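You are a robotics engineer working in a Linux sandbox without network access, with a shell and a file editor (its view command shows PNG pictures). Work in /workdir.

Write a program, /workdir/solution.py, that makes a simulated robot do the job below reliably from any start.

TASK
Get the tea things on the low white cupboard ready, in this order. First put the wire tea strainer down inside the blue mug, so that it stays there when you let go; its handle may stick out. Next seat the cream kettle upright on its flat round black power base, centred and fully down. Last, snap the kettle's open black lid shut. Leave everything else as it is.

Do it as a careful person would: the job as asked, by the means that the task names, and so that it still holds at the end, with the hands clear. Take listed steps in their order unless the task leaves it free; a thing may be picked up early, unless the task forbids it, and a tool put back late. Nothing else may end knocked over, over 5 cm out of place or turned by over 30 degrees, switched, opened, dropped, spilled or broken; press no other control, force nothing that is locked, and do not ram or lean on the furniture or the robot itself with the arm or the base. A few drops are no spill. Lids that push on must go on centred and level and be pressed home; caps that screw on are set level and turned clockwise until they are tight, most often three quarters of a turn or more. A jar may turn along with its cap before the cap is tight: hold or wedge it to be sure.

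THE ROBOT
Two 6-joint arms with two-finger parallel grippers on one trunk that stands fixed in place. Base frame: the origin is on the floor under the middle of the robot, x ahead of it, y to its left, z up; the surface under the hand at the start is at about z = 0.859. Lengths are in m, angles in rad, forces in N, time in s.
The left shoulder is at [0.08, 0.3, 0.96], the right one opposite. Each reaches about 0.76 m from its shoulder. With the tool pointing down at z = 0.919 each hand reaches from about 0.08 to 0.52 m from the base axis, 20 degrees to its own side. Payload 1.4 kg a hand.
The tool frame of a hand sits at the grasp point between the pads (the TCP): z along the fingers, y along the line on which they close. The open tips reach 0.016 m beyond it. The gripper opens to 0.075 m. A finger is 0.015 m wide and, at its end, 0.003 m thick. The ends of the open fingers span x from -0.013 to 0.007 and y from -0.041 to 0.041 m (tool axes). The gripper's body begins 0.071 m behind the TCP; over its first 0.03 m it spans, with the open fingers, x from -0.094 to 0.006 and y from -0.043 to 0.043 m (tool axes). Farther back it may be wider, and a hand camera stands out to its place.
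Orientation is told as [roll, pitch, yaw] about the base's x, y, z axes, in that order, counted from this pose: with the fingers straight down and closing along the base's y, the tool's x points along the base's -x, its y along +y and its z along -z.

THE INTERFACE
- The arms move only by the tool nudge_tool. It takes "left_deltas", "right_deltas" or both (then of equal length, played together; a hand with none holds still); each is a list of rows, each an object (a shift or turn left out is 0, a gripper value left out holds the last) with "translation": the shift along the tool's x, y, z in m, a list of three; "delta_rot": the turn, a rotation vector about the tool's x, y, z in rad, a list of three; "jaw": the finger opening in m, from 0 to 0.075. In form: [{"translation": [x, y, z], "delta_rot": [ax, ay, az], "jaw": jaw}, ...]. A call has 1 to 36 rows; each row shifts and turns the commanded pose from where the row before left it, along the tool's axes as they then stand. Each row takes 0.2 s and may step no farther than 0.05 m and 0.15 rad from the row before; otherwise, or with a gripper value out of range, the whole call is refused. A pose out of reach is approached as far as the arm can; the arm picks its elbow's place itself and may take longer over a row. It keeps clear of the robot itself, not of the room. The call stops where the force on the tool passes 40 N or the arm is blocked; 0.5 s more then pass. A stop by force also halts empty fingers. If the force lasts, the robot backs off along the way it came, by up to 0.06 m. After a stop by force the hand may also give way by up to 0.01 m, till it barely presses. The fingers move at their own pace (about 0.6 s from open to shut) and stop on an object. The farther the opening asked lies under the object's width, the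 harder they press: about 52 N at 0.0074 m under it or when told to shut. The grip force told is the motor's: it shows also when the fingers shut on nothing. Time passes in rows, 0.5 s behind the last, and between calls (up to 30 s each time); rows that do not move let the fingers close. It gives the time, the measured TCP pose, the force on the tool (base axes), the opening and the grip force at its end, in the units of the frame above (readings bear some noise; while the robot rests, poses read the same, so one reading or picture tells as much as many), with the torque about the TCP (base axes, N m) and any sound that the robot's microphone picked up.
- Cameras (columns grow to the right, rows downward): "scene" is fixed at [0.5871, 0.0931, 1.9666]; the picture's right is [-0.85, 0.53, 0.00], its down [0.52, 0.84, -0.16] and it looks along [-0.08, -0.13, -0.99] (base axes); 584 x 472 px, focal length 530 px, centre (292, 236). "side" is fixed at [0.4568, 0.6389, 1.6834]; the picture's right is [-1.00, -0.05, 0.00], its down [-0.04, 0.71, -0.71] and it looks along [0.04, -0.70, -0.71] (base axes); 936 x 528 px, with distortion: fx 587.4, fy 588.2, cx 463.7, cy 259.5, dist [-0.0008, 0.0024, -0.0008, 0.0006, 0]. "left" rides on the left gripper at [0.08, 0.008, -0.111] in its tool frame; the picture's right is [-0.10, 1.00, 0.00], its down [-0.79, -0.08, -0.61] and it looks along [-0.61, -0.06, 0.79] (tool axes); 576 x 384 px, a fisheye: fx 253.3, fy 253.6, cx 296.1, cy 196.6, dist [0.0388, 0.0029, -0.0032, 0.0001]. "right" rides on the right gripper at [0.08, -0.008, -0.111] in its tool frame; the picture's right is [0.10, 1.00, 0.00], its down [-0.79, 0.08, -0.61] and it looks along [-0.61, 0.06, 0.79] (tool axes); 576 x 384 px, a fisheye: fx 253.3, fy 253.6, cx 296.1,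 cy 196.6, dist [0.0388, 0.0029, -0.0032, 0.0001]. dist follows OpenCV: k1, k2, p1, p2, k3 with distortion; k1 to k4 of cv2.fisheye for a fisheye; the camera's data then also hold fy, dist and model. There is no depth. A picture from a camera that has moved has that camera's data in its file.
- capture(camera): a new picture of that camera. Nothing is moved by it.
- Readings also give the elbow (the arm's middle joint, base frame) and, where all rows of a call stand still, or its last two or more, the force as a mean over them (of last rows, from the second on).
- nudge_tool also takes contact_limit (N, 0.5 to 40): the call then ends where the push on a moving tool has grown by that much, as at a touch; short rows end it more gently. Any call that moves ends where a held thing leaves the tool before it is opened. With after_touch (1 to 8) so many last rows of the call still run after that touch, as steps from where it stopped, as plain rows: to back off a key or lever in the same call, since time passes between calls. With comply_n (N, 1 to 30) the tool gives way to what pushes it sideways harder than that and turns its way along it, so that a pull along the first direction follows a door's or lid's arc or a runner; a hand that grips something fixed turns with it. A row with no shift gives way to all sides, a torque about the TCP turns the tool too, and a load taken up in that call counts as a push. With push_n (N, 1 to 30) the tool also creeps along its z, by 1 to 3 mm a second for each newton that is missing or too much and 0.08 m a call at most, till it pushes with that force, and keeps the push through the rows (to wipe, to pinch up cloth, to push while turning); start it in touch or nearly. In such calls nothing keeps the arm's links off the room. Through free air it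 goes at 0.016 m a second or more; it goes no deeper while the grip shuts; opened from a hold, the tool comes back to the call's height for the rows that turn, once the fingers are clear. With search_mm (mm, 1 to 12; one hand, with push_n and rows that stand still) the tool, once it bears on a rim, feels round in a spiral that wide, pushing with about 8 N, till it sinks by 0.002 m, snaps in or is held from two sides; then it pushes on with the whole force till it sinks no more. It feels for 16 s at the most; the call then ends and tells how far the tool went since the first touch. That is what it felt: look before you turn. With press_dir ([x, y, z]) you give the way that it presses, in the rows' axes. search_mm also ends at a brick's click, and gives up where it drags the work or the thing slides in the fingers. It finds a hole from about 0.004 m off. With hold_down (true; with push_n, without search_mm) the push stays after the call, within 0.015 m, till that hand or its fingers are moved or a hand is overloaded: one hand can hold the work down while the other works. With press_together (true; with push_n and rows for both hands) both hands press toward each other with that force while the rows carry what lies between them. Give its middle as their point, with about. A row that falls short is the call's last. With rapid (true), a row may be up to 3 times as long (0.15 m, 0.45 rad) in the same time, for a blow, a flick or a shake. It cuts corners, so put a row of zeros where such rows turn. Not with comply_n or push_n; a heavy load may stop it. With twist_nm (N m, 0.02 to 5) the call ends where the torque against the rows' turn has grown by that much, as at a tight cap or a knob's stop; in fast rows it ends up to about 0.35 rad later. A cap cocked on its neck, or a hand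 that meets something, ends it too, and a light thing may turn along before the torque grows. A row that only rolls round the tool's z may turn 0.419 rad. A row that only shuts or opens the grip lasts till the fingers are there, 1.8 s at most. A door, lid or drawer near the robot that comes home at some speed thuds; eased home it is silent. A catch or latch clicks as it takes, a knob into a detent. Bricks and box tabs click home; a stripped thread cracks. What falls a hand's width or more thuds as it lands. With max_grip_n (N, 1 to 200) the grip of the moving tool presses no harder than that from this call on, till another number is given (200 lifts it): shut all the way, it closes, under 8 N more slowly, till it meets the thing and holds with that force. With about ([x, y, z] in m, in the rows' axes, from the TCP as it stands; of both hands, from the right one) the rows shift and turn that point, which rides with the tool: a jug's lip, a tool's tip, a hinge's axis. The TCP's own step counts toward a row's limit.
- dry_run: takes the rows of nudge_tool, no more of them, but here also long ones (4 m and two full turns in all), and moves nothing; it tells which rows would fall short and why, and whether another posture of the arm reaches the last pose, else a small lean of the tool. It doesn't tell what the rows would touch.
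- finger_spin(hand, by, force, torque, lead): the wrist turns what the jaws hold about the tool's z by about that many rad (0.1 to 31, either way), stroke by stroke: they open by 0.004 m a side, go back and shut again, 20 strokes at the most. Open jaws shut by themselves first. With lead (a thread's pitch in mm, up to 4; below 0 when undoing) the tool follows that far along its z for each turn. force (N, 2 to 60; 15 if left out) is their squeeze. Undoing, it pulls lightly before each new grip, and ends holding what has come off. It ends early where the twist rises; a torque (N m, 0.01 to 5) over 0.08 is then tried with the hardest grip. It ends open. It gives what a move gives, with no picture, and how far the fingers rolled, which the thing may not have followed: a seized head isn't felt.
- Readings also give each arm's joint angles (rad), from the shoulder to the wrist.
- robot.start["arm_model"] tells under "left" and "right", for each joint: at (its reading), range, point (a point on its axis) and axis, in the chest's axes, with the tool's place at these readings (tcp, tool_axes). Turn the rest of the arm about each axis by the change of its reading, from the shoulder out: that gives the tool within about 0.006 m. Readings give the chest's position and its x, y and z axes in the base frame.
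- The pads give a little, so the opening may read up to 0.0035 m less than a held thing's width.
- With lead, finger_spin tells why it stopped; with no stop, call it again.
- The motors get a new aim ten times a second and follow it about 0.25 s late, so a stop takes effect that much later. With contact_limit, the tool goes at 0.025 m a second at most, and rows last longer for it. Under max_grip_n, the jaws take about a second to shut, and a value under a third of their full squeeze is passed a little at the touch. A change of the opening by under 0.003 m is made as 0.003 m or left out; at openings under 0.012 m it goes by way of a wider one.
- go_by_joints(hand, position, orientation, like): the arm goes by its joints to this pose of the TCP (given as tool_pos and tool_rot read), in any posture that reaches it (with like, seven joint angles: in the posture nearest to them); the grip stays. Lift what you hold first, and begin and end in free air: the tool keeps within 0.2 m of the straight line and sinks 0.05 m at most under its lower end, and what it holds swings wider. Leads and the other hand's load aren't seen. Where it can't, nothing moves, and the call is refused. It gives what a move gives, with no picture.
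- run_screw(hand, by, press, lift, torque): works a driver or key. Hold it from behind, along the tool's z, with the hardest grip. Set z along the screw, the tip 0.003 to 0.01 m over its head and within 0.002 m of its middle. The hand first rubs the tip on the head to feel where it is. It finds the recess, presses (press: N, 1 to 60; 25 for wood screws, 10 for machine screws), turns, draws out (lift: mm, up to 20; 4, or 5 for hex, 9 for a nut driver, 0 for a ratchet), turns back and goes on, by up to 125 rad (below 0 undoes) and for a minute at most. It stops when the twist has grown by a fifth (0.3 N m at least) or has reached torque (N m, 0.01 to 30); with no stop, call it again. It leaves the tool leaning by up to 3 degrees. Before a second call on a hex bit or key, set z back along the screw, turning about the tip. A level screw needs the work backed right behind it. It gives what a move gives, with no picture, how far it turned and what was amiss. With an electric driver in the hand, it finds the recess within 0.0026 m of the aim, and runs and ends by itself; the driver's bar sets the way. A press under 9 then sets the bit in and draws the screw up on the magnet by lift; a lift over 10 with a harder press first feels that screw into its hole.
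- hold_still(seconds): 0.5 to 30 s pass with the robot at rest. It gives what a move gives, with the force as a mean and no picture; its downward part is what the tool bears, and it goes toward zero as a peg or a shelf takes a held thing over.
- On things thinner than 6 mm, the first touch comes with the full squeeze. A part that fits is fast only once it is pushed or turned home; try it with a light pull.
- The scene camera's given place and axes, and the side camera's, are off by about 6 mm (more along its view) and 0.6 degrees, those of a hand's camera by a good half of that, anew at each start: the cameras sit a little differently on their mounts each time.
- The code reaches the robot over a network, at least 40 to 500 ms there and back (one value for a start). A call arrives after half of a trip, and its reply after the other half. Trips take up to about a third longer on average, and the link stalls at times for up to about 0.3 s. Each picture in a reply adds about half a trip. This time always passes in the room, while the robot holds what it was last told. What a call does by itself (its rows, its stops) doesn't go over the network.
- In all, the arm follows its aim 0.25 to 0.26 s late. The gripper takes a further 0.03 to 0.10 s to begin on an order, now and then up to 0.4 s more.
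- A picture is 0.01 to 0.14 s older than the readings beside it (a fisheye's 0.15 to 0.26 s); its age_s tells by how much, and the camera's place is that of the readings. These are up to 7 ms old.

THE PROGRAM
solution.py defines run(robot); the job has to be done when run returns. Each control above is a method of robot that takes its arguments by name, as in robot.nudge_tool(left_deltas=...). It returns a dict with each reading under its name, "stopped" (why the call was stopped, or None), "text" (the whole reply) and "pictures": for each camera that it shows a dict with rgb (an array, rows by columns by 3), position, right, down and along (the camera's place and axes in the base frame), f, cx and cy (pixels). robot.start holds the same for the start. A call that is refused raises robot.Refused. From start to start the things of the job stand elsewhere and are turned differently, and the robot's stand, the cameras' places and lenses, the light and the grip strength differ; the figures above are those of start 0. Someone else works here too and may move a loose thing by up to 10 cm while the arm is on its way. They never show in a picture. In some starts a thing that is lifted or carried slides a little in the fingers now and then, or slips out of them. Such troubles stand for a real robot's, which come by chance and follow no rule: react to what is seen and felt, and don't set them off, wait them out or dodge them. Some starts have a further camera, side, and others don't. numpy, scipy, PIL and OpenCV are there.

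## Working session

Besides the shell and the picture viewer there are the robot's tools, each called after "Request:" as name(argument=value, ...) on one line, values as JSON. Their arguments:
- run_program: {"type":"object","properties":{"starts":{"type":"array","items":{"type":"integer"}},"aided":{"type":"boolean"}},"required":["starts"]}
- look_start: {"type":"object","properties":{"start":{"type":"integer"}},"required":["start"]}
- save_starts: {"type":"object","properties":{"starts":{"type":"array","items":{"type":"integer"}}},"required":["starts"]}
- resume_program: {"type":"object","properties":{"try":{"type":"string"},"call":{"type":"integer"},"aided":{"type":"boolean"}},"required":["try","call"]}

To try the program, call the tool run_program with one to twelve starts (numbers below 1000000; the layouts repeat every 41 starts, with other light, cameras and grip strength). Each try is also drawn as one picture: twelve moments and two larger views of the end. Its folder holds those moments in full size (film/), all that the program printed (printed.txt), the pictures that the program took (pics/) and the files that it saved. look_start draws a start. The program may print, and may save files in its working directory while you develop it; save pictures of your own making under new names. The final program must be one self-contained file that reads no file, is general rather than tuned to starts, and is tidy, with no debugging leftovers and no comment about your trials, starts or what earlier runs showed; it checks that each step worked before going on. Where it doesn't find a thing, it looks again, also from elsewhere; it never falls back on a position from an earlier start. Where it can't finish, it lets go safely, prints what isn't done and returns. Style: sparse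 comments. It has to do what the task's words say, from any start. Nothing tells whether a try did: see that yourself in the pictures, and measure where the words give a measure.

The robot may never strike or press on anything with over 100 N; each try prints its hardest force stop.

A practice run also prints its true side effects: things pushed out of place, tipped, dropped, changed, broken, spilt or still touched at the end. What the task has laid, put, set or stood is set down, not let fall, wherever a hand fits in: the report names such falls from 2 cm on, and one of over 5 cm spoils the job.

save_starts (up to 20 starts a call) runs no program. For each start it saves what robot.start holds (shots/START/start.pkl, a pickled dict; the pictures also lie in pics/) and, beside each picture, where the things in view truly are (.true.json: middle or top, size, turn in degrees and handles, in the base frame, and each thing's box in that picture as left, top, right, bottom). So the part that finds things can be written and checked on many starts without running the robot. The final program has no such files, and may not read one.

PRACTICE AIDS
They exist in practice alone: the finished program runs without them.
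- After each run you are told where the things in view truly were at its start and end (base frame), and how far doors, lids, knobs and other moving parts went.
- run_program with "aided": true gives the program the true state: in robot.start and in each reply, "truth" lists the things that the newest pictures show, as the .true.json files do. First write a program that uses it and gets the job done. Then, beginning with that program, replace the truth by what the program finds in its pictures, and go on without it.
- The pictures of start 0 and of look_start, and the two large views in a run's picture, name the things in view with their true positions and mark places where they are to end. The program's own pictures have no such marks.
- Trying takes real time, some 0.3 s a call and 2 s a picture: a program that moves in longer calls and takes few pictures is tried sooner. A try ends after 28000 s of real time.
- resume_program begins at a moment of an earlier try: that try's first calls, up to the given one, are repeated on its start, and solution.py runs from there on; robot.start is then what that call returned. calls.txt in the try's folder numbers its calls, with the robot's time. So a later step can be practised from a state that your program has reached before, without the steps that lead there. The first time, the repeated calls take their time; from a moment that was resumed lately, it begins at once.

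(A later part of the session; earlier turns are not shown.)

```bash
cd /workdir; cat src/c_shapes.py src/d_picture.py
```

```text
# ---------------------------------------------------------------- outlines
# An outline is a table of edge points: place, tangent, outward direction and kind.
# A thing's frame stands on the surface with x toward its handle; the strainer's lies in its ring, x away from the handle.

DARK, BLUE, CREAM, WIRE, STEP = range(5)
X_AXIS, Y_AXIS = np.eye(3)[:2]
HINGE = np.array([0.062, 0.0, 0.199])
LID_OPEN, LID_AJAR = 1.43, 0.05
SEAT, MUG_FLOOR, MUG_HEIGHT = 0.0165, 0.007, 0.095
CUPBOARD_FRONT, CUPBOARD_BACK = -0.1936, 0.27


def edges(points, along, outward, kind, keep=True):
    n = len(points)
    table = np.hstack([points, np.broadcast_to(along, (n, 3)), np.broadcast_to(outward, (n, 3)), np.full((n, 1), kind)])
    return table[np.broadcast_to(keep, n)]


def moved_edges(T, table):
    axes = T[:3, :3].T
    return np.hstack([place(T, table[:, :3]), table[:, 3:6] @ axes, table[:, 6:9] @ axes, table[:, 9:]])


def circle(radius, z, n=40):
    a = (np.arange(n) + 0.5) * 2 * np.pi / n
    return heading(a) * radius + UP * z, heading(a + np.pi / 2), heading(a)


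def line(a, b, outward, kind, n):
    a, d = np.asarray(a, float), np.subtract(b, a)
    return edges(a + d * ((np.arange(n) + 0.5) / n)[:, None], unit(d), outward, kind)


def facing(eye, points, normals):
    return (unit(eye - points) * normals).sum(1)


def flanks(eye, heights, radii, kind, n):
    z = np.linspace(heights[0] + 0.01, heights[-1] - 0.012, n)
    r = np.interp(z, heights, radii)
    slope = (np.interp(z + 1e-3, heights, radii) - r)[:, None] / 1e-3
    c = (r + slope[:, 0] * (eye[2] - z)) / max(np.hypot(eye[0], eye[1]), 1e-6)
    outs = [heading(np.arctan2(eye[1], eye[0]) + s * np.arccos(np.clip(c, -1, 1))) for s in (1, -1)]
    return [edges(o * r[:, None] + UP * z[:, None], o * slope + UP, o - UP * slope, kind, np.abs(c) < 0.9) for o in outs]


def tube(eye, path, radius, kind):
    middle = np.insert(np.array(path, float), 1, 0, axis=1)
    along = unit(np.gradient(middle, axis=0))
    across = np.cross(along, unit(eye - middle))
    keep = np.linalg.norm(across, axis=1) > 0.4
    return [edges(middle + s * radius * unit(across), along, s * unit(across), kind, keep) for s in (1, -1)]


def lid_pose(angle):
    return pose(HINGE, turn(Y_AXIS * angle)) @ pose([-0.06, 0, 0], np.eye(3))


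def lid_outline(eye, angle):
    """The lid as a lens that is cut off straight at the spout."""
    T, half = lid_pose(angle), np.array([0.0587, 0.0587, 0.0085])
    eye = spot(np.linalg.inv(T), eye)
    view = unit(eye / half)
    u = unit(np.cross(view, [0.3, 0.2, 1]))
    _, along, out = circle(1, 0, 36)
    basis = np.stack([u, np.cross(view, u), view])
    along, out = along @ basis, out @ basis
    keep = (out[:, 0] > -0.68) & ((out[:, 0] < 0.85) | (np.abs(out[:, 2]) > 0.5))
    if angle < 0.5:
        keep &= out[:, :2] @ unit(eye)[:2] < 0.1
    parts = [edges(out * half + [0, 0, 0.001], unit(along * half), unit(out / half), DARK, keep)]
    if angle > 0.5 and abs(unit(eye)[2]) > 0.5:
        parts.append(line((-0.042, -0.035, 0.002), (-0.042, 0.035, 0.002), -X_AXIS, DARK, 7))
    return moved_edges(T, np.vstack(parts))


def kettle_outline(eye, lid, on_base):
    p, t, o = circle(0.078, 0.0, 56)
    front = facing(eye, p, o)
    parts = [edges(p, t, -UP, DARK, (front > 0.15) & (not on_base)),
             edges(circle(0.0787, 0.0137, 56)[0], t, 0.3 * UP - o, DARK, front > (-0.07 if on_base else 0.15))]
    parts += flanks(eye, [0.015, 0.04, 0.08, 0.19], [0.0787, 0.077, 0.0726, 0.0594], CREAM, 12)
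    if eye[2] > 0.3:
        p, t, o = circle(0.0556, 0.19)
        parts.append(edges(p, t, o, DARK, (np.abs(o[:, 0]) < 0.73) & ((facing(eye, p, o) > 0.1) | (lid > 0.5))))
    path = [(0.078, 0.177), (0.088, 0.178), (0.098, 0.178), (0.107, 0.174), (0.115, 0.167), (0.12, 0.157)]
    path += [(0.1216 + 0.0051 * k, 0.146 - 0.076 * k) for k in np.linspace(0, 1, 9)]
    path += [(0.1255, 0.061), (0.1205, 0.052), (0.112, 0.0445), (0.102, 0.041), (0.092, 0.039)]
    parts += tube(eye, path, 0.0109, DARK)
    parts.append(lid_outline(eye, lid))
    if eye[2] > 0.3:
        near, far, half, z = 0.099, 0.123, 0.0125, 0.026
        paddle = [line((near, s * half, z), (far, s * half, z), s * Y_AXIS, DARK, 3) for s in (1, -1)]
        paddle.append(line((far, -half, z), (far, half, z), X_AXIS, DARK, 3))
        parts.append(moved_edges(pose([0, 0, 0], turn(-1.047 * UP)), np.vstack(paddle)))
    return parts


def mug_handle_outline(eye):
    table = np.vstack(tube(eye, [(0.047, 0.078), (0.055, 0.078), (0.063, 0.073), (0.069, 0.064), (0.071, 0.054),
                                 (0.069, 0.044), (0.062, 0.035), (0.052, 0.029)], 0.0065, BLUE))
    sight = table[:, None, :3] + unit(eye - table[:, None, :3]) * np.linspace(-0.12, 0.12, 41)[:, None]
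    return table[from_can(sight, 0.039, 0, MUG_HEIGHT).min(1) > 0.001]


def mug_outline(eye):
    p, t, o = circle(0.036, 0.0, 28)
    front = facing(eye, p, o) > 0.15
    parts = [edges(p, t, -UP, BLUE, front), edges(circle(0.0382, 0.0922, 28)[0], t, UP, BLUE, front)]
    parts += flanks(eye, [0, 0.095], [0.0362, 0.0384], BLUE, 7)
    parts.append(mug_handle_outline(eye))
    if unit(eye)[2] > 0.8:
        parts.append(edges(circle(0.0372, 0.094, 28)[0], t, -o, DARK))
        p = circle(0.031, 0.009, 28)[0]
        at_rim = p + (eye - p) * (MUG_HEIGHT - 0.009) / (eye[2] - 0.009)
        parts.append(edges(p, t, o, DARK, np.hypot(at_rim[:, 0], at_rim[:, 1]) < 0.032))
    return parts


def base_outline(eye):
    n = 128 if np.linalg.norm(eye) < 0.4 else 64
    p, t, o = circle(0.0894, 0.0, n)
    front = facing(eye, p, o)
    return [edges(p, t, o, DARK, front > 0), edges(circle(0.0899, 0.0186, n)[0], t, o, DARK, front <= 0)]


def strainer_outline(eye):
    near = np.linalg.norm(eye) < 0.28
    parts = [edges(*circle(0.0366, 0, 44), STEP) if near else edges(*circle(0.0338, 0, 44), WIRE)]
    for s in (1, -1):
        parts.append(line((-0.038, s * 0.0095, -0.001), (-0.055, s * 0.006, -0.001), Y_AXIS, WIRE, 6 if near else 3))
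        parts.append(line((-0.055, s * 0.006, -0.001), (-0.133, s * 0.0078, -0.0015), Y_AXIS, WIRE, 13))
    p, t, o = circle(0.0075, -0.0015, 12)
    parts.append(edges(p - 0.1325 * X_AXIS, t, o, WIRE, o[:, 0] < 0))
    return parts


def blender_outline(eye):
    p, t, o = circle(0.0515, 0.148, 28)
    parts = [edges(p, t, -UP, DARK, facing(eye, p, o) > 0.15)]
    p, t, o = circle(0.0362, 0, 20)
    dial = moved_edges(pose([-0.08, 0, 0.0806], turn(-1.51 * Y_AXIS)), edges(p, t, o, DARK))
    parts.append(dial[unit(eye - dial[:, :3])[:, 0] < -0.4])
    parts.append(edges(*circle(0.0735, 0.356), DARK, eye[2] > 0.8))
    if eye[2] > 0.8:
        parts += [line((-0.085, -0.034, 0.081), (-0.085, 0.034, 0.081), -X_AXIS, DARK, 8)]
    parts.append(line((CUPBOARD_FRONT, -0.1, -0.003), (CUPBOARD_FRONT, 0.68, -0.003), X_AXIS, WIRE, 36))
    return parts


def gripper_hulls(jaw):
    hulls = [[(x, y, z) for x in (-0.095, 0.003) for y in (-0.047, 0.047) for z in (-0.068, -0.1)]]
    finger = [(0.005, 0, 0.016), (0.005, 0.003, 0.016), (-0.008, 0, 0.016), (0.005, 0.008, -0.011),
              (0.005, 0.024, -0.05), (0.005, 0.024, -0.068), (0.005, 0, -0.068), (-0.05, 0, -0.046), (-0.05, 0.02, -0.068)]
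    hulls += [[(x, s * (jaw / 2 + y), z) for x, y, z in finger] for s in (1, -1)]
    return [np.array(h) for h in hulls]


def outline(name, eye, lid, on_base=False):
    """The edges of a thing as seen from eye, a point in the thing's own frame."""
    if name == "kettle":
        return np.vstack(kettle_outline(eye, lid, on_base))
    return np.vstack({"mug": mug_outline, "base": base_outline, "blender": blender_outline, "strainer": strainer_outline}[name](eye))
# ---------------------------------------------------------------- pictures


class Picture:
    TURNS = 16

    def __init__(self, data):
        self.data = data
        self.fisheye = data.get("model") == "fisheye"
        axes = np.stack([data["right"], data["down"], data["along"]], 1)
        self.pose = pose(data["position"], Rotation.from_matrix(axes).as_matrix())
        rgb = data["rgb"].astype(np.float32)
        self.height, self.width = rgb.shape[:2]
        grey, soft = cv2.GaussianBlur(rgb.mean(2), (0, 0), 0.7), cv2.GaussianBlur(rgb, (0, 0), 0.9)
        self.grey = grey + 12
        self.light = np.log(self.grey)
        self.blue = (soft[..., 2] - soft[..., 0]) / (soft.mean(2) + 12)
        self.free = np.zeros(grey.shape, np.uint8)
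        self.free[4:-4, 4:-4] = 1
        if self.fisheye:
            rows, columns = np.indices(grey.shape)
            self.free[np.hypot(columns - data["cx"], rows - data["cy"]) > 1.1 * data["f"]] = 0
        lit = (grey > np.percentile(grey, 45)) & (self.free > 0)
        grain = [1.48 * np.median(np.abs(a[:, 2:] - a[:, :-2])[lit[:, 1:-1]]) for a in (self.light, self.blue)]
        self.scales = (max(0.2, 8 * grain[0]), max(0.12, 8 * grain[1]), max(0.035, 4 * grain[1]), max(0.05, 5 * grain[0]),
                       max(0.07, 5 * grain[0]))
        self.bright = np.percentile(self.light[self.free > 0], 85)
        self.maps = {}

    def pixels(self, points):
        d = self.data
        x, y, z = np.moveaxis(points, -1, 0)
        if self.fisheye:
            r = np.hypot(x, y) + 1e-9
            a = np.minimum(np.arctan2(r, z), 1.6)
            k = d["dist"]
            m = a * (1 + a**2 * (k[0] + a**2 * (k[1] + a**2 * (k[2] + a**2 * k[3])))) / r
        else:
            m = 1 / np.maximum(z, 1e-3)
        return np.stack([d["cx"] - 0.5 + d["f"] * x * m, d["cy"] - 0.5 + d.get("fy", d["f"]) * y * m], -1)

    def cell(self, uv):
        return (np.clip(np.rint(uv[..., 1]), 0, self.height - 1).astype(int),
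                np.clip(np.rint(uv[..., 0]), 0, self.width - 1).astype(int))

    def cover(self, points, margin):
        """Leave out of account what lies behind the hull of these points."""
        mask = np.zeros_like(self.free)
        points = np.vstack([(points + p) / 2 for p in points])
        cv2.fillConvexPoly(mask, cv2.convexHull(self.pixels(points).astype(np.int32)), 1)
        self.free &= 1 - cv2.dilate(mask, np.ones((2 * margin + 1,) * 2, np.uint8))

    def cover_balls(self, centres, radii):
        for centre, radius in zip(centres, radii):
            if centre[2] > 2 * radius:
                size = self.data["f"] * radius / (np.linalg.norm(centre) if self.fisheye else centre[2])
                cv2.circle(self.free, tuple(int(v) for v in self.pixels(centre)), int(size + 2), 0, -1)

    def dark_share(self, points):
        cells = self.cell(self.pixels(points))
        return np.mean(self.light[cells] < self.bright - 0.55)

    def mesh_share(self, points):
        """How far the picture at these points is speckled in all directions, as wire mesh is."""
        if "mesh" not in self.maps:
            fine = np.clip((self.grey - cv2.GaussianBlur(self.grey, (0, 0), 1.5)) / np.exp(self.bright), -0.04, 0.04)
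            speckle = np.sqrt(np.maximum(cv2.cornerMinEigenVal(fine, 3, 3), 0))
            speckle = cv2.medianBlur(np.minimum(4000 * speckle, 255).astype(np.uint8), 9)
            plain = np.median(speckle[(self.light > self.bright - 0.3) & (self.free > 0)])
            self.maps["mesh"] = np.clip((speckle - plain - 8.0) / 20, 0, 1)
        return self.maps["mesh"][self.cell(self.pixels(points))].mean(-1)

    def project(self, T, table):
        """Pixels of an outline and its outward normals there."""
        points, axes = place(T, table[:, :3]), np.swapaxes(T[..., :3, :3], -1, -2)
        uv = self.pixels(points)
        normal = unit(self.pixels(points + 1e-3 * table[:, 3:6] @ axes) - uv)[..., ::-1] * [-1, 1]
        out = self.pixels(points + 1e-3 * table[:, 6:9] @ axes) - uv
        return uv, normal * np.where((normal * out).sum(-1) < 0, -1, 1)[..., None]

    def strength(self, kind, sample):
        """Edge strength, 1 for a clear edge; sample(layer, k) reads a layer k pixels outward."""
        if kind == WIRE:
            a, b = sample(self.light, 1.8), sample(self.light, -1.8)
            value = np.abs(a + b - 2 * sample(self.light, 0)) - np.abs(a - b)
        elif kind in (DARK, STEP):
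            value = 2 * (sample(self.grey, 1) - sample(self.grey, -1)) / (sample(self.grey, 2.5) + sample(self.grey, -2.5))
            value = value if kind == DARK else np.abs(value)
        else:
            value = (sample(self.blue, 1) - sample(self.blue, -1)) * (-1 if kind == BLUE else 1)
        return value / self.scales[kind]

    def edge_map(self, kind, spread):
        """For each direction, the strongest edge within about spread pixels."""
        if (kind, spread) not in self.maps:
            if spread:
                disc = cv2.getStructuringElement(cv2.MORPH_ELLIPSE, (2 * spread + 1,) * 2)
                stack = [cv2.GaussianBlur(cv2.dilate(m, disc), (0, 0), 0.6 * spread) for m in self.edge_map(kind, 0)]
            else:
                stack = []
                for dx, dy, _ in heading(np.arange(self.TURNS) * 2 * np.pi / self.TURNS):
                    def sample(layer, k, along=0.0):
                        M = np.float32([[1, 0, along * dy - k * dx], [0, 1, -along * dx - k * dy]])
                        return cv2.warpAffine(layer, M, (self.width, self.height), borderMode=cv2.BORDER_REPLICATE)
                    value = self.strength(kind, sample)
                    value = np.minimum(sample(value, 0, 1.5), sample(value, 0, -1.5))
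                    stack.append((np.clip(1.25 * value - 0.25, 0, 1) * 255 * self.free).astype(np.uint8))
            self.maps[kind, spread] = np.array(stack)
        return self.maps[kind, spread]

    def support(self, T, table, spread, unseen=0.25):
        """Mean edge strength along the outline for each of many poses in the camera's frame."""
        totals = []
        for batch in np.array_split(T, max(1, len(T) * len(table) // 200000)):
            uv, normal = self.project(batch, table)
            way = np.rint(np.arctan2(normal[..., 1], normal[..., 0]) * self.TURNS / (2 * np.pi)).astype(int) % self.TURNS
            rows, columns = self.cell(uv)
            value = np.zeros(way.shape)
            for kind in np.unique(table[:, 9]).astype(int):
                m = table[:, 9] == kind
                value[:, m] = self.edge_map(kind, spread)[way[:, m], rows[:, m], columns[:, m]] / 255
            totals.append(np.where(self.free[rows, columns], value, unseen).mean(1))
        return np.concatenate(totals)

    def nearest_edges(self, uv, normal, kinds, reach):
        """Offset along each normal to the best edge within about reach pixels, and its clearness."""
        steps = np.arange(-reach - 1, reach + 1.01, 0.5)
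        value = np.zeros((len(uv), len(steps)))
        for kind in np.unique(kinds).astype(int):
            m = kinds == kind

            def sample(layer, k):
                at = uv[m, None] + normal[m, None] * (steps + k)[:, None]
                return cv2.remap(layer, at.astype(np.float32), None, cv2.INTER_LINEAR, borderMode=cv2.BORDER_REPLICATE)
            value[m] = self.strength(kind, sample)
        peak = (value[:, 1:-1] >= value[:, 2:]) & (value[:, 1:-1] > value[:, :-2])
        merit = peak * np.sqrt(np.maximum(value[:, 1:-1], 0)) * np.exp(-0.5 * (steps[1:-1] / reach) ** 2)
        i, n = merit.argmax(1) + 1, np.arange(len(uv))
        left, top, right = value[n, i - 1], value[n, i], value[n, i + 1]
        offset = steps[i] + 0.25 * np.clip((right - left) / np.maximum(2 * top - left - right, 1e-6), -1, 1)
        return offset, np.clip(1.5 * top - 0.45, 0, 1) * (merit.max(1) > 0)
```

```bash
cd /workdir; cat src/e_sight.py
```

```text
# ---------------------------------------------------------------- where everything is

THINGS = ("kettle", "mug", "base", "strainer", "blender")
BLOCKS = ("scene", "left joints", "right joints", "left mount", "right mount", "wobble") + THINGS
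BLOCK = {name: slice(6 * i, 6 * i + 6) for i, name in enumerate(BLOCKS)}
DOUBT = {"scene": [0.005, 0.005, 0.009, 0.008, 0.008, 0.008],
         "joints": [0.012, 0.03, 0.04, 0.045, 0.03, 0.05],
         "mount": [0.003, 0.003, 0.005, 0.005, 0.005, 0.005],
         "wobble": [0.0012, 0.0012, 0.0012, 0.004, 0.004, 0.004],
         "kettle": [0.008, 0.008, 0.0004, 0.002, 0.002, 0.08],
         "mug": [0.008, 0.008, 0.0004, 0.002, 0.002, 0.2],
         "base": [0.008, 0.008, 0.003, 0.025, 0.025, 0.001],
         "strainer": [0.008, 0.008, 0.002, 0.04, 0.02, 0.08],
         "blender": [0.012, 0.012, 0.0004, 0.002, 0.002, 0.004]}
LYING = pose([0, 0, 0.033], turn(-0.235 * Y_AXIS))
LIES = [LYING, pose([0, 0, 0.003], turn(np.pi * X_AXIS))]
LIES += [pose([0, 0, 0.0335], turn(-0.185 * Y_AXIS) @ turn(roll * X_AXIS)) for roll in (1.3, -1.3)]
BOWL = circle(0.017, -0.017, 8)[0]
ALL_ROUND = np.arange(-np.pi, np.pi, 0.05)
SEARCH_X, SEARCH_Y = (0.28, 0.86), (-0.56, 0.46)


def small_pose(v):
    return pose(v[..., :3], turn(v[..., 3:]))


def pose_change(A, B):
    D = np.linalg.inv(A) @ B
    return np.concatenate([D[..., :3, 3], turn_of(D[..., :3, :3])], -1)


def yaw_of(T):
    return np.arctan2(T[1, 0], T[0, 0])


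def tilt_of(T):
    return np.arccos(np.clip(T[2, 2], -1, 1))


def strainer_in_mug(M, yaw, tilt, side):
    """Poses of the strainer, bowl down, just over the mug's floor; the handle leans along yaw."""
    c, s, side = np.cos(tilt)[..., None], np.sin(tilt)[..., None], np.asarray(side)[..., None]
    x, z = -UP * c - heading(yaw) * s, (UP * s - heading(yaw) * c) * side
    position = M[:3, 3] + UP * (MUG_FLOOR + 0.002 + 0.046 * c) - 0.002 * side * heading(yaw)
    return pose(position, np.stack([x, np.cross(z, x), z], -1))


def strainer_on_rim(M, yaw, tilt):
    """Poses of a strainer that has caught on the mug's rim."""
    c, s = np.cos(tilt)[..., None], np.sin(tilt)[..., None]
    x, z = -UP * c - heading(yaw) * s, UP * s - heading(yaw) * c
    rim = M[:3, 3] + UP * (MUG_HEIGHT + 0.002) + 0.036 * heading(yaw)
    return pose(rim + x * np.maximum(0.072 / s - 0.047, 0.034), np.stack([x, np.cross(z, x), z], -1))


def kettle_at_rest(flat, base):
    """How a kettle rests at these places: on the cupboard, on the base, or leaning off its rim."""
    away = (flat - base)[..., :3, 3] * [1, 1, 0]
    d = np.linalg.norm(away, axis=-1, keepdims=True)
    lean = np.arcsin(0.023 / np.maximum(d - 0.0115, 0.05)) * (d > 0.085) * (d < 0.166)
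    height = np.where(d > 0.085, 0.078 * np.sin(lean), np.where(d < 0.007, SEAT, 0.021))
    return pose(flat[..., :3, 3] + UP * height, turn(np.cross(UP, unit(away)) * lean) @ flat[..., :3, :3])


class Sight:
    """One Kalman filter over the cameras' mounts, the joints' offsets and the poses of the things."""

    def __init__(self):
        self.rng = np.random.default_rng(0)
        self.value = {name: np.zeros(6) if "joints" in name else np.eye(4) for name in BLOCKS if name not in THINGS}
        self.cov = np.diag(np.concatenate([DOUBT[name.split()[-1]] for name in BLOCKS]) ** 2)
        self.holder = {}
        self.joints, self.jaw = {}, {}
        self.lid = LID_OPEN

    def read(self, reply):
        for hand in SIDE:
            self.joints[hand] = inverse(hand, read_pose(reply, hand))[0]
            self.jaw[hand] = reply[hand + "_gripper_width"]

    def posture(self, hand):
        return self.joints[hand] + self.value[hand + " joints"]

    def tool(self, hand):
        return forward(hand, self.posture(hand))[0]

    def where(self, name):
        return self.tool(self.holder[name]) @ self.value[name] if name in self.holder else self.value[name]

    def loosen(self, name, doubt, pivot=(0, 0, 0)):
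        link = np.eye(6)
        link[:3, 3:] = np.cross(pivot, np.eye(3)).T
        self.cov[BLOCK[name], BLOCK[name]] += link @ np.diag(np.square(doubt)) @ link.T

    def put(self, name, T, doubt=None, holder=None):
        self.value[name] = T
        self.holder.pop(name, None)
        if holder:
            self.holder[name] = holder
        self.cov[BLOCK[name]], self.cov[:, BLOCK[name]] = 0, 0
        self.loosen(name, DOUBT[name] if doubt is None else doubt)

    def hand_over(self, name, holder, doubt):
        """From now on the thing rides with that hand, or with none."""
        T = self.where(name)
        self.put(name, np.linalg.inv(self.tool(holder)) @ T if holder else T, doubt, holder)

    def forget(self, name):
        self.value.pop(name, None)
        self.holder.pop(name, None)

    def state(self):
        return dict(self.value), self.cov.copy()

    def restore(self, state):
        self.value, self.cov = dict(state[0]), state[1].copy()

    def frames(self, camera, picture, x):
        """Poses of the camera, the tools and the things for changes x of the state."""
        def block(name):
            return self.value[name] @ small_pose(x[..., BLOCK[name]])

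        poses = {h: forward(h, self.posture(h) + x[..., BLOCK[h + " joints"]])[0] for h in SIDE}
        if camera in SIDE:
            poses[camera] = poses[camera] @ block("wobble")
            poses["camera"] = poses[camera] @ picture.pose @ block(camera + " mount")
        else:
            poses["camera"] = picture.pose @ block("scene")
        for name in THINGS:
            if name in self.value:
                poses[name] = poses[self.holder[name]] @ block(name) if name in self.holder else block(name)
        return poses

    def now(self, camera, picture):
        return self.frames(camera, picture, np.zeros(len(self.cov)))

    def prepare(self, camera, picture):
        """Ties a hand's picture to its tool and masks the robot."""
        if camera in SIDE:
            picture.pose = np.linalg.inv(forward(camera, self.joints[camera])[0]) @ picture.pose
        poses = self.now(camera, picture)
        seen_from = np.linalg.inv(poses["camera"])
        for hand in SIDE:
            if hand == camera:
                for hull in gripper_hulls(self.jaw[hand]):
                    picture.cover(place(seen_from @ poses[hand], hull), 4)
            else:
                centres, radii = robot_balls(hand, self.posture(hand), self.jaw[hand])
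                picture.cover_balls(place(seen_from, centres), radii + 0.002)

    def unhidden(self, picture, poses, points, name):
        """Which points on a thing the camera sees."""
        eye = poses["camera"][:3, 3]
        keep = picture.free[picture.cell(picture.pixels(place(np.linalg.inv(poses["camera"]), points)))] > 0
        far = np.linalg.norm(eye - points, axis=1, keepdims=True)
        rays = points[:, None] + ((eye - points) / far)[:, None] * np.minimum(np.arange(0.012, 0.42, 0.011), far)[..., None]
        for part in ("kettle", "kettle handle", "kettle lid", "mug", "blender") + ("strainer",) * ("strainer" in self.holder):
            owner = part.split()[0]
            if owner not in poses or (part == "kettle lid" and self.lid < 1) or (owner == name != "kettle"):
                continue
            gap = from_part(part, (rays - poses[owner][:3, 3]) @ poses[owner][:3, :3]).min(1)
            keep &= gap > (-0.007 if owner == name else 0.001)
        return keep

    def in_view(self, picture, poses, name):
        """The part of a thing's outline that nothing hides, and what share of it that is."""
        T = poses[name]
        on_base = "base" in poses and np.linalg.norm((T - poses["base"])[:2, 3]) < 0.012
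        table = outline(name, spot(np.linalg.inv(T), poses["camera"][:3, 3]), self.lid, on_base)
        keep = self.unhidden(picture, poses, place(T, table[:, :3]), name)
        return table[keep], keep.mean()

    def agreement(self, picture, poses, name):
        """Share of the visible outline that lies on edges, and the share that is visible."""
        table, share = self.in_view(picture, poses, name)
        if len(table) < 8:
            return 0.0, 0.0
        uv, normal = picture.project(np.linalg.inv(poses["camera"]) @ poses[name], table)
        offset, clear = picture.nearest_edges(uv, normal, table[:, 9], 2)
        return float(np.mean(clear * (np.abs(offset) < (1.8 if picture.fisheye else 1.2)))), share

    def rough_fit(self, camera, picture, names):
        """The change of state that brings the outlines near to the edges, by sampling."""
        poses = self.now(camera, picture)
        tables = {name: self.in_view(picture, poses, name)[0] for name in names}
        tables = {name: table[::1 + len(table) // 70] for name, table in tables.items() if len(table) >= 8}
        values, vectors = np.linalg.eigh(self.cov)
        root = vectors * np.sqrt(np.maximum(values, 0))
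        best = np.zeros((1, len(root)))
        for width, spread, count in ((1.2, 6, 1500), (0.5, 4, 900), (0.25, 2, 700), (0.12, 1, 500)) if tables else ():
            draws = best[self.rng.integers(len(best), size=count)] + width * self.rng.normal(size=(count, len(root))) @ root.T
            draws = np.vstack([best, draws, np.zeros(len(root))])
            poses = self.frames(camera, picture, draws)
            seen_from = np.linalg.inv(poses["camera"])
            merit = sum(len(t) * picture.support(seen_from @ poses[name], t, spread) for name, t in tables.items())
            best = draws[np.argsort(-merit)[:8]]
        return best[0]

    def fit(self, camera, picture, names, x):
        """Iterated Kalman update from the change x; gives the new change and covariance."""
        n = len(x)
        prior = np.linalg.inv(self.cov + 1e-12 * np.eye(n))
        information = prior
        for reach in (5, 4, 3, 3, 2, 2) if picture.fisheye else (3, 3, 2, 2, 1.5):
            probes = self.frames(camera, picture, x + 1e-5 * np.vstack([np.zeros(n), np.eye(n)]))
            poses = {name: T[0] for name, T in probes.items()}
            information, pull = prior.copy(), -prior @ x
            for name in names:
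                table = self.in_view(picture, poses, name)[0]
                if len(table) < 8:
                    continue
                seen = np.linalg.inv(probes["camera"]) @ probes[name]
                link = pose_change(seen[0], seen[1:]).T / 1e-5
                uv, normal = picture.project(seen[0], table)
                offset, clear = picture.nearest_edges(uv, normal, table[:, 9], reach)
                weight = clear / (1 + (2.5 * offset / reach) ** 2)
                nudged = picture.pixels(place(seen[0] @ small_pose(1e-5 * np.eye(6)), table[:, :3]))
                J = ((nudged - uv) * normal).sum(-1).T / 1e-5
                H = J.T @ (J * weight[:, None])
                # The shapes are known to about half a millimetre, however many points agree.
                trust = np.linalg.inv(np.eye(6) + H @ np.diag(np.square([4e-4] * 3 + [3e-3] * 3)))
                information += link.T @ trust @ H @ link
                pull += link.T @ trust @ J.T @ (weight * offset)
            x = x + np.linalg.solve(information, pull)
        cov = np.linalg.inv(information)
        return x, (cov + cov.T) / 2

    def best_fit(self, camera, picture, names):
        """Merit, change of state, covariance and verdict of the better of two fits."""
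        fits = []
        for start in (np.zeros(len(self.cov)), self.rough_fit(camera, picture, names)):
            x, cov = self.fit(camera, picture, names, start)
            poses = self.frames(camera, picture, x)
            verdict = {name: self.agreement(picture, poses, name) for name in names}
            surprise = x @ np.linalg.solve(self.cov + 1e-12 * np.eye(len(x)), x)
            fits.append((sum(good * share for good, share in verdict.values()) - 0.002 * surprise, x, cov, verdict))
        return max(fits, key=lambda f: f[0])

    def update(self, camera, picture, names, lid_may_drop=False):
        """Takes in a picture; tells for each thing how well it agrees and how much of it is in view."""
        names = [name for name in names if name in self.value]
        best = self.best_fit(camera, picture, names)
        if lid_may_drop and "kettle" in names and best[3]["kettle"][0] < 0.72:
            lid, self.lid = self.lid, LID_AJAR if self.lid > 0.5 else LID_OPEN
            flipped = self.best_fit(camera, picture, names)
            if flipped[3]["kettle"][0] > max(best[3]["kettle"][0] + 0.1, 0.55):
                best = flipped
            else:
                self.lid = lid
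        _, x, self.cov, verdict = best
        self.apply(x)
        return verdict

    def apply(self, x):
        for name in self.value:
            change = x[BLOCK[name]]
            self.value[name] = self.value[name] + change if "joints" in name else self.value[name] @ small_pose(change)
        self.put("wobble", np.eye(4))

    def ground_base(self):
        """Takes in that the base lies flat on the cupboard or, if it clearly leans, touches it with its edge."""
        T = self.value["base"] @ small_pose(1e-5 * np.eye(7, 6))
        if tilt_of(T[-1]) < 0.025:
            errors = np.stack([T[:, 2, 3] - TABLE, 0.15 * T[:, 0, 2], 0.15 * T[:, 1, 2]])
        else:
            errors = (T[:, 2, 3] - TABLE - 0.089 * np.hypot(T[:, 0, 2], T[:, 1, 2]))[None]
        H = np.zeros((len(errors), len(self.cov)))
        H[:, BLOCK["base"]] = (errors[:, :6] - errors[:, 6:]) / 1e-5
        gain = self.cov @ H.T @ np.linalg.inv(H @ self.cov @ H.T + 3e-4**2 * np.eye(len(H)))
        self.apply(-gain @ errors[:, 6])
        self.cov -= gain @ H @ self.cov

    def lid_is_up(self, camera, picture):
        poses = self.now(camera, picture)
        K = np.linalg.inv(poses["camera"]) @ poses["kettle"]
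        return picture.support(K[None], lid_outline(np.linalg.inv(K)[:3, 3], LID_OPEN), 1, 0.5)[0] > 0.5

    def bowl_merit(self, picture, poses, S):
        """The strainer's bowl has to show as mesh, all the more edge-on, and to lie on a free spot of the cupboard."""
        mesh = picture.mesh_share(place(np.linalg.inv(poses["camera"]) @ S, BOWL))
        free = S[..., 0, 3] > poses["blender"][0, 3] + CUPBOARD_FRONT + 0.01 if "blender" in poses else True
        for name in {"kettle", "mug", "blender"}.intersection(poses):
            free &= from_part(name, spot(np.linalg.inv(poses[name]) @ S, BOWL.mean(0))) > 0.005
        return free * np.where(np.abs(S[..., 2, 2]) > 0.7, 0.4 + 0.7 * mesh, mesh)

    def merit(self, picture, poses, name, T):
        table, share = self.in_view(picture, {**poses, name: T}, name)
        if len(table) < 8:
            return 0.25
        seen = np.linalg.inv(poses["camera"]) @ T
        good = (self.agreement(picture, {**poses, name: T}, name)[0] + picture.support(seen[None], table, 2)[0]) / 2
        if name == "base" or (name == "blender" and not picture.fisheye):
            good *= 0.4 + 0.6 * picture.dark_share(place(seen, circle(0.05, SEAT if name == "base" else 0.356)[0]))
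        if name == "strainer":
            good *= self.bowl_merit(picture, poses, T)
        return good * share + 0.25 * (1 - share)

    def polish(self, picture, poses, name, lie, flat, spin):
        """Shifts and turns a thing on the cupboard until its outline lies best."""
        seen_from = np.linalg.inv(poses["camera"])
        for width, spread in ((1.0, 2), (0.4, 1), (0.15, 1)):
            table = self.in_view(picture, {**poses, name: lie(flat)}, name)[0]
            if len(table) < 8:
                break
            d = self.rng.normal(size=(200, 3)) * width * [0.005, 0.005, spin]
            draws = pose(flat[:3, 3] + d * [1, 1, 0], turn(d[:, 2:] * UP) @ flat[:3, :3])
            flat = draws[picture.support(seen_from @ lie(draws), table, spread).argmax()]
        return lie(flat)

    def find_mug_handle(self, picture, poses, T):
        eye, seen_from = poses["camera"][:3, 3], np.linalg.inv(poses["camera"])
        draws = T @ pose(np.zeros(3), turn(ALL_ROUND[:, None] * UP))
        merits = []
        for draw in draws:
            table = mug_handle_outline(spot(np.linalg.inv(draw), eye))
            merits.append(len(table) and len(table) * (picture.support((seen_from @ draw)[None], table, 1, 0.35)[0] - 0.35))
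        return draws[np.argmax(merits)]

    def search(self, camera, picture, name, lie):
        """Merit and pose of the best place for a thing; lie turns places on the cupboard into its poses."""
        poses = self.now(camera, picture)
        seen_from, eye = np.linalg.inv(poses["camera"]), poses["camera"][:3, 3]
        turns = [0.0] if name in ("base", "blender") else np.arange(-np.pi, np.pi, np.pi / (6 if name == "mug" else 18))
        step, cell = 0.008, 0.2 if len(turns) > 1 else 0.064
        found = []
        for x0 in np.arange(*SEARCH_X, cell):
            for y0 in np.arange(*SEARCH_Y, cell):
                grid = np.mgrid[x0:min(x0 + cell, SEARCH_X[1]):step, y0:min(y0 + cell, SEARCH_Y[1]):step, 0:1].reshape(3, -1).T
                for yaw in turns:
                    flats = shifted(standing(0, 0, yaw), grid)
                    table = outline(name, spot(np.linalg.inv(lie(standing(*grid.mean(0)[:2], yaw))), eye), self.lid)
                    if name == "blender":
                        table = table[table[:, 9] == DARK]
                    merit = picture.support(seen_from @ lie(flats), table[::1 + len(table) // 45], 3)
                    if name == "strainer":
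                        merit *= self.bowl_merit(picture, poses, lie(flats))
                    found.append((merit.max(), flats[merit.argmax()]))
        found.sort(key=lambda f: -f[0])
        best, tried = (0.0, None), []
        for _, flat in found:
            if any(np.abs(pose_change(flat, other) / ([0.03] * 3 + [0.5] * 3)).max() < 1 for other in tried):
                continue
            tried.append(flat)
            T = self.polish(picture, poses, name, lie, flat, 0.09 * (len(turns) > 1))
            best = max(best, (self.merit(picture, poses, name, T), T), key=lambda b: b[0])
            if len(tried) >= 10:
                break
        if name == "mug" and best[1] is not None:
            T = self.find_mug_handle(picture, poses, best[1])
            best = self.merit(picture, poses, name, T), T
        return best

    def search_kettle(self, camera, picture):
        """As search, for a kettle that may stand on its base and whose lid may have dropped."""
        found = []
        for self.lid in (LID_OPEN, LID_AJAR):
            found.append((*self.search(camera, picture, "kettle", lambda T: kettle_at_rest(T, self.value["base"])), self.lid))
        merit, T, self.lid = max(found, key=lambda f: f[0])
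        return merit, T

    def match_handle(self, picture, draws):
        """Merit and pose of the draw that fits the strainer's handle best in the view from above."""
        handle = np.vstack(strainer_outline(UP)[1:])
        merits = picture.support(np.linalg.inv(self.now("scene", picture)["camera"]) @ draws, handle[handle[:, 0] < -0.06], 1)
        return merits.max(), draws[merits.argmax()]

    def search_on_rim(self, picture):
        return self.match_handle(picture, strainer_on_rim(self.value["mug"], *combinations(ALL_ROUND, np.arange(1.2, 1.7, 0.06))))

    def search_in_mug(self, picture):
        return self.match_handle(picture, strainer_in_mug(self.value["mug"], *combinations(ALL_ROUND, np.arange(0.42, 0.63, 0.04), 1)))

    def search_strainer(self, camera, picture):
        """As search, for a strainer that may lie any way up or may have caught on the mug's rim."""
        if camera == "scene" and self.mesh_in_mug(picture):
            return self.search_on_rim(picture)
        return max((self.search(camera, picture, "strainer", lambda T: T @ lie) for lie in LIES), key=lambda f: f[0])

    def choose_way_up(self, camera, picture, eye):
        """From eye, far above, the strainer looks the same either way up; a near view tells which it is."""
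        S, fits = self.value["strainer"], []
        for lie in LIES[:2]:
            x, y, _ = S[:3, 3] + (eye - S[:3, 3]) * (TABLE + lie[2, 3] - S[2, 3]) / (eye[2] - S[2, 3])
            self.put("strainer", standing(x, y, yaw_of(S)) @ lie)
            fits.append((self.best_fit(camera, picture, THINGS)[0], self.value["strainer"]))
        self.put("strainer", max(fits, key=lambda f: f[0])[1])

    def mesh_in_mug(self, picture):
        """Whether the mesh's speckle fills the mug's mouth in the view from above; None if that is hidden."""
        poses = self.now("scene", picture)
        mouth = place(poses["mug"], np.vstack([circle(r, 0.09, int(3000 * r))[0] for r in np.arange(0.004, 0.029, 0.003)]))
        mouth = mouth[self.unhidden(picture, poses, mouth, "mug")]
        return None if len(mouth) < 150 else bool(picture.mesh_share(place(np.linalg.inv(poses["camera"]), mouth)) > 0.55)
```

```bash
cd /workdir; cat src/f_body.py src/g_look.py
```

```text
# ---------------------------------------------------------------- moving

STIFFNESS = np.array([80.0, 80.0, 80.0, 10.0, 10.0, 10.0])
SLACK = np.array([0.0025, 0.007, 0.006, 0.005, 0.005, 0.005])
SLACK_PER_NEWTON = np.array([0.0001, 0.0011, 0.0005, 0.0007, 0.0, 0.0])
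OPEN = 0.075
HOME = {hand: pose([0.3, 0.42 * side, 1.12], tool_axes(0.3 * side, 0.9)) for hand, side in SIDE.items()}


class Trouble(Exception):
    pass


class Lost(Trouble):
    """Something isn't as expected, and a new look may put that right."""


def other(hand):
    return "left" if hand == "right" else "right"


def sag(hand, q, point):
    """How far each joint gives for a newton that hangs at a point of the tool."""
    heights = spot(forward(hand, q[..., None, :] + 1e-4 * np.eye(7, 6))[0], point)[..., 2]
    return (heights[..., :6] - heights[..., 6:]) / 1e-4 / STIFFNESS


class Arms:
    """Moves the arms to true poses, allowing for the offsets, the sag and the friction of the joints."""

    def __init__(self, robot):
        self.robot, self.sight, self.room = robot, Sight(), Room()
        self.rng = np.random.default_rng(1)
        self.aim = {hand: read_pose(robot.start, hand) for hand in SIDE}
        self.way = {hand: np.zeros(6) for hand in SIDE}
        self.load = dict.fromkeys(SIDE)
        self.clicks = 0
        self.take(robot.start)

    def take(self, reply):
        self.reply = reply
        self.clicks += "heard: click" in reply.get("text", "")
        self.sight.read(reply)

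    def tool(self, hand):
        return self.sight.tool(hand)

    def lag(self, hand):
        return inverse(hand, self.aim[hand])[0] - self.sight.joints[hand]

    def command(self, hand, q):
        """Sets the joints' aim outright. Unlike rows, this allows the wide lag of a loaded arm."""
        T = forward(hand, np.clip(q, Q_LOW + 0.005, Q_HIGH - 0.005))[0]
        angles = Rotation.from_matrix(T[:3, :3] @ FINGERS_DOWN).as_euler("xyz")
        self.take(self.robot.go_by_joints(hand=hand, position=T[:3, 3].tolist(), orientation=angles.tolist(),
                                          like=list(self.reply[hand + "_joint angles"])))
        self.aim[hand], self.way[hand] = T, np.zeros(6)
        return self.reply["stopped"]

    def follow(self, hand, postures, jaw=None, step=0.03, angle=0.1, **options):
        """Goes through the postures; tells why it stopped early, if it did."""
        sight = self.sight
        before = q = sight.joints[hand]
        way = self.way[hand]
        lag = np.clip(self.lag(hand) - SLACK * way, -0.03, 0.03)
        aims = []
        for wanted in postures - sight.value[hand + " joints"]:
            way = np.where(np.abs(wanted - q) > 7e-4, np.sign(wanted - q), way)
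            aims.append(np.clip(wanted + lag + SLACK * way, Q_LOW, Q_HIGH))
            q = wanted
        poses, path = forward(hand, np.array(aims))[0], [self.aim[hand]]
        for i, T in enumerate(poses):
            if i + 1 == len(poses) or len(between(path[-1], poses[i + 1], step, angle)) > 1:
                path += list(between(path[-1], T, step, angle))
        rows = rows_along(path[0], path[1:])
        if jaw is not None:
            rows[0]["jaw"] = jaw
        for i in range(0, len(rows), 36):
            self.take(self.robot.nudge_tool(**{hand + "_deltas": rows[i:i + 36]}, **options))
            stopped = self.reply["stopped"] or ("out of reach" in self.reply["text"] and "out of reach")
            if stopped:
                self.command(hand, sight.joints[hand])
                return stopped
        stuck = (np.abs(sight.joints[hand] - before) < 4e-4) & (np.abs(q - before) > 7e-4)
        self.aim[hand], self.way[hand] = path[-1], np.where(stuck, 0.4 * way, way)
        return None

    def slide(self, hand, *poses, step=0.015, angle=0.06, **options):
        poses = [self.tool(hand), *poses]
        postures, margin = inverse(hand, np.concatenate([between(A, B, 0.01, 0.05) for A, B in zip(poses, poses[1:])]))
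        if margin.min() < -0.1:
            raise Lost(f"the {hand} hand can't go straight to {poses[-1][:3, 3].round(3)}")
        return self.follow(hand, postures, step=step, angle=angle, **options)

    def settle(self, hand, T, within=0.001, point=(0, 0, 0), tries=4):
        """Goes until a point that rides with the tool is where the pose T puts it; tells how far it is off."""
        for attempt in range(tries + 1):
            now = self.tool(hand)
            miss = np.linalg.norm(spot(now, point) - spot(T, point))
            there = miss < within and np.linalg.norm(pose_change(now, T)[3:]) < 0.01 + 4 * within
            if there or attempt == tries or self.slide(hand, T):
                return miss

    def grip(self, hand, jaw, **options):
        self.take(self.robot.nudge_tool(**{hand + "_deltas": [{"jaw": jaw}]}, **options))
        return self.sight.jaw[hand]

    def furnish(self, hand):
        """Brings the room up to date for moves of this hand."""
        sight, room = self.sight, self.room
        room.things = {name: sight.where(name) for name in THINGS if name in sight.value and sight.holder.get(name) != hand}
        if "blender" in room.things:
            room.front, room.wall = room.things["blender"][0, 3] + np.array([CUPBOARD_FRONT, CUPBOARD_BACK])
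        room.bars = []
        return room

    def ease(self, hand, poses, jaw, room_wanted=0.02, **contacts):
        """For many tool poses: 1 with room to spare round the arm and in its joints, 0 with none."""
        q, margin = inverse(hand, poses)
        offset = self.sight.value[hand + " joints"]
        margin = np.minimum(margin + 0.05, np.minimum(q - offset - Q_LOW, Q_HIGH - q + offset).min(-1))
        result = np.minimum(np.minimum(margin / 0.2, (q[..., 2] - offset[2] - Q_LOW[2]) / 0.4), 1)
        reached = result > 0
        gap = self.room.clearance(hand, q[reached], jaw, **contacts)
        result[reached] = np.minimum(result[reached], gap / room_wanted)
        return result

    def travel(self, hand, T, jaw=None, want=0.03, step=0.04, angle=0.13):
        room, width = self.furnish(hand), max(self.sight.jaw[hand], jaw or 0)
        tool, (shoulder, elbow, knuckle, wrist, _) = forward(other(hand), self.sight.posture(other(hand)))
        room.bars = [(shoulder, elbow, 0.05), (elbow, knuckle, 0.05), (wrist, tool[:3, 3], 0.1)]
        goal, margin = inverse(hand, T)
        for room_wanted in (want, 0.5 * want) if margin > -0.05 else ():
            path = find_way(lambda q: room.clearance(hand, q, width, self.load[hand]),
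                            self.sight.posture(hand), goal, self.rng, room_wanted)
            if path is not None:
                stopped = self.follow(hand, path, jaw, step, angle)
                if stopped:
                    raise Lost(f"the {hand} hand was stopped: {stopped}")
                return
        raise Lost(f"no free way for the {hand} hand")

    def go_home(self, hand):
        if np.linalg.norm(pose_change(self.tool(hand), HOME[hand])[:3]) > 0.04:
            self.travel(hand, HOME[hand])
# ---------------------------------------------------------------- looking

AGREES = {"kettle": 0.42, "mug": 0.28, "base": 0.5, "strainer": 0.5, "blender": 0.45}
FOUND = {"kettle": 0.42, "mug": 0.38, "base": 0.42, "strainer": 0.55, "blender": 0.33}
LOOKOUTS = (("right", pose([0.33, -0.2, 1.1], tool_axes(0.0, 1.1))), ("left", pose([0.33, 0.22, 1.1], tool_axes(-0.3, 1.1))))


class Watcher(Arms):
    def __init__(self, robot):
        super().__init__(robot)
        self.verdict, self.last = {}, {}
        self.doubted, self.handled, self.watched = set(THINGS), set(), set(THINGS)
        self.fitted = dict.fromkeys(SIDE, np.zeros(6))

    def picture(self, camera):
        sight = self.sight
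        if camera in SIDE:
            self.take(self.robot.hold_still(seconds=0.5))
            # The joints' offsets change with the posture.
            change = np.abs(sight.joints[camera] - self.fitted[camera]).max()
            sight.loosen(camera + " joints", min(change, 1.0) * np.array([0.004, 0.01, 0.012, 0.015, 0.012, 0.012]))
            self.fitted[camera] = sight.joints[camera]
        picture = Picture(self.robot.capture(camera=camera)["pictures"][camera])
        sight.prepare(camera, picture)
        self.last[camera] = picture
        return picture

    def take_in(self, camera, picture):
        """Fits what is known to a picture. What isn't where it was is marked as doubted."""
        sight = self.sight
        for name in THINGS:
            if name not in sight.holder:
                sight.loosen(name, [0.0005, 0.0005, 0, 0, 0, 0.003])
        before, names, widened = sight.state(), [name for name in THINGS if name in self.watched - self.doubted], set()
        while True:
            self.verdict = sight.update(camera, picture, names, "kettle" in self.handled)
            odd = set()
            for name, (good, share) in self.verdict.items():
                least = 0.72 if name == "kettle" and sight.holder.get(name) == camera else AGREES[name]
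                if good < (least + 0.1 * (name not in widened)) * np.interp(share, [0.08, 0.3], [0, 1]):
                    odd.add(name)
            if not odd:
                return
            names = [name for name in names if name not in odd & widened]
            self.doubted |= {name for name in odd & widened if sight.holder.get(name, camera) == camera}
            widened |= odd
            sight.restore(before)
            for name in widened.intersection(names):
                sight.loosen(name, [0.008, 0.008, 0.008, 0.05, 0.2, 0.05] if name in sight.holder else DOUBT[name])

    def look(self, camera, *needed):
        self.take_in(camera, self.picture(camera))
        for name in needed:
            if name in self.doubted:
                raise Lost(f"the {name} isn't where it was")

    def vantage(self, hand, near, *names):
        """A free pose close to near from which the hand's camera sees these things well."""
        sight, picture = self.sight, self.last[hand]
        self.furnish(hand)
        poses, best = sight.now(hand, picture), (-9.0, near)
        for width in (1.0, 0.5, 0.25):
            d = self.rng.normal(size=(400, 6)) * self.rng.uniform(0.3, 1.3, (400, 1)) * width
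            draws = pose(best[1][:3, 3] + 0.08 * d[:, :3], best[1][:3, :3] @ turn(0.45 * d[:, 3:]))
            for T in draws[self.ease(hand, draws, sight.jaw[hand], 0.03, load=self.load[hand]) > 0.8][:60]:
                move = T @ np.linalg.inv(poses[hand])
                there = {name: move @ P if name == "camera" or sight.holder.get(name) == hand else P for name, P in poses.items()}
                merit = min(2 * min(sight.in_view(picture, there, name)[1], 0.85)
                            - np.linalg.norm((there["camera"] - there[name])[:3, 3]) for name in names)
                merit -= 0.25 * np.linalg.norm(inverse(hand, T)[0] - inverse(hand, near)[0])
                best = max(best, (merit, T), key=lambda b: b[0])
        return best[1]

    def seek(self, camera):
        """Searches a new picture for all that is doubted."""
        sight, picture = self.sight, self.picture(camera)
        self.take_in(camera, picture)
        for name in ("kettle", "blender", "base", "mug", "strainer"):
            if name not in self.doubted & self.watched or name in sight.holder:
                continue
            doubt = np.array(DOUBT[name])
            if name in self.handled:
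                merit, T = (sight.search_kettle if name == "kettle" else sight.search_strainer)(camera, picture)
                doubt = np.maximum(doubt, [0, 0, 0.003, 0.04 if name == "kettle" else 0.1, 0.04, 0])
            else:
                merit, T = sight.search(camera, picture, name, lambda T: T @ LYING if name == "strainer" else T)
            if merit > FOUND[name] + 0.1 * (name == "strainer" and camera in SIDE):
                sight.put(name, T, doubt)
                self.doubted.discard(name)
        self.take_in(camera, picture)

    def find(self, *needed):
        """Makes sure of these things: from above, then with the arms out of the way, then from nearer by."""
        for attempt in range(3 + len(LOOKOUTS)):
            if not self.doubted.intersection(needed):
                return
            camera = "scene"
            if attempt == 1:
                for hand in SIDE:
                    if self.load[hand] is None:
                        self.go_home(hand)
            elif 2 <= attempt < 2 + len(LOOKOUTS):
                camera, lookout = LOOKOUTS[attempt - 2]
                if self.load[camera] is not None:
                    continue
                self.travel(camera, lookout)
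            self.seek(camera)
            if camera in SIDE:
                self.go_home(camera)
        if self.doubted.intersection(needed):
            raise Lost(f"can't find the {' or the '.join(self.doubted.intersection(needed))}")
```

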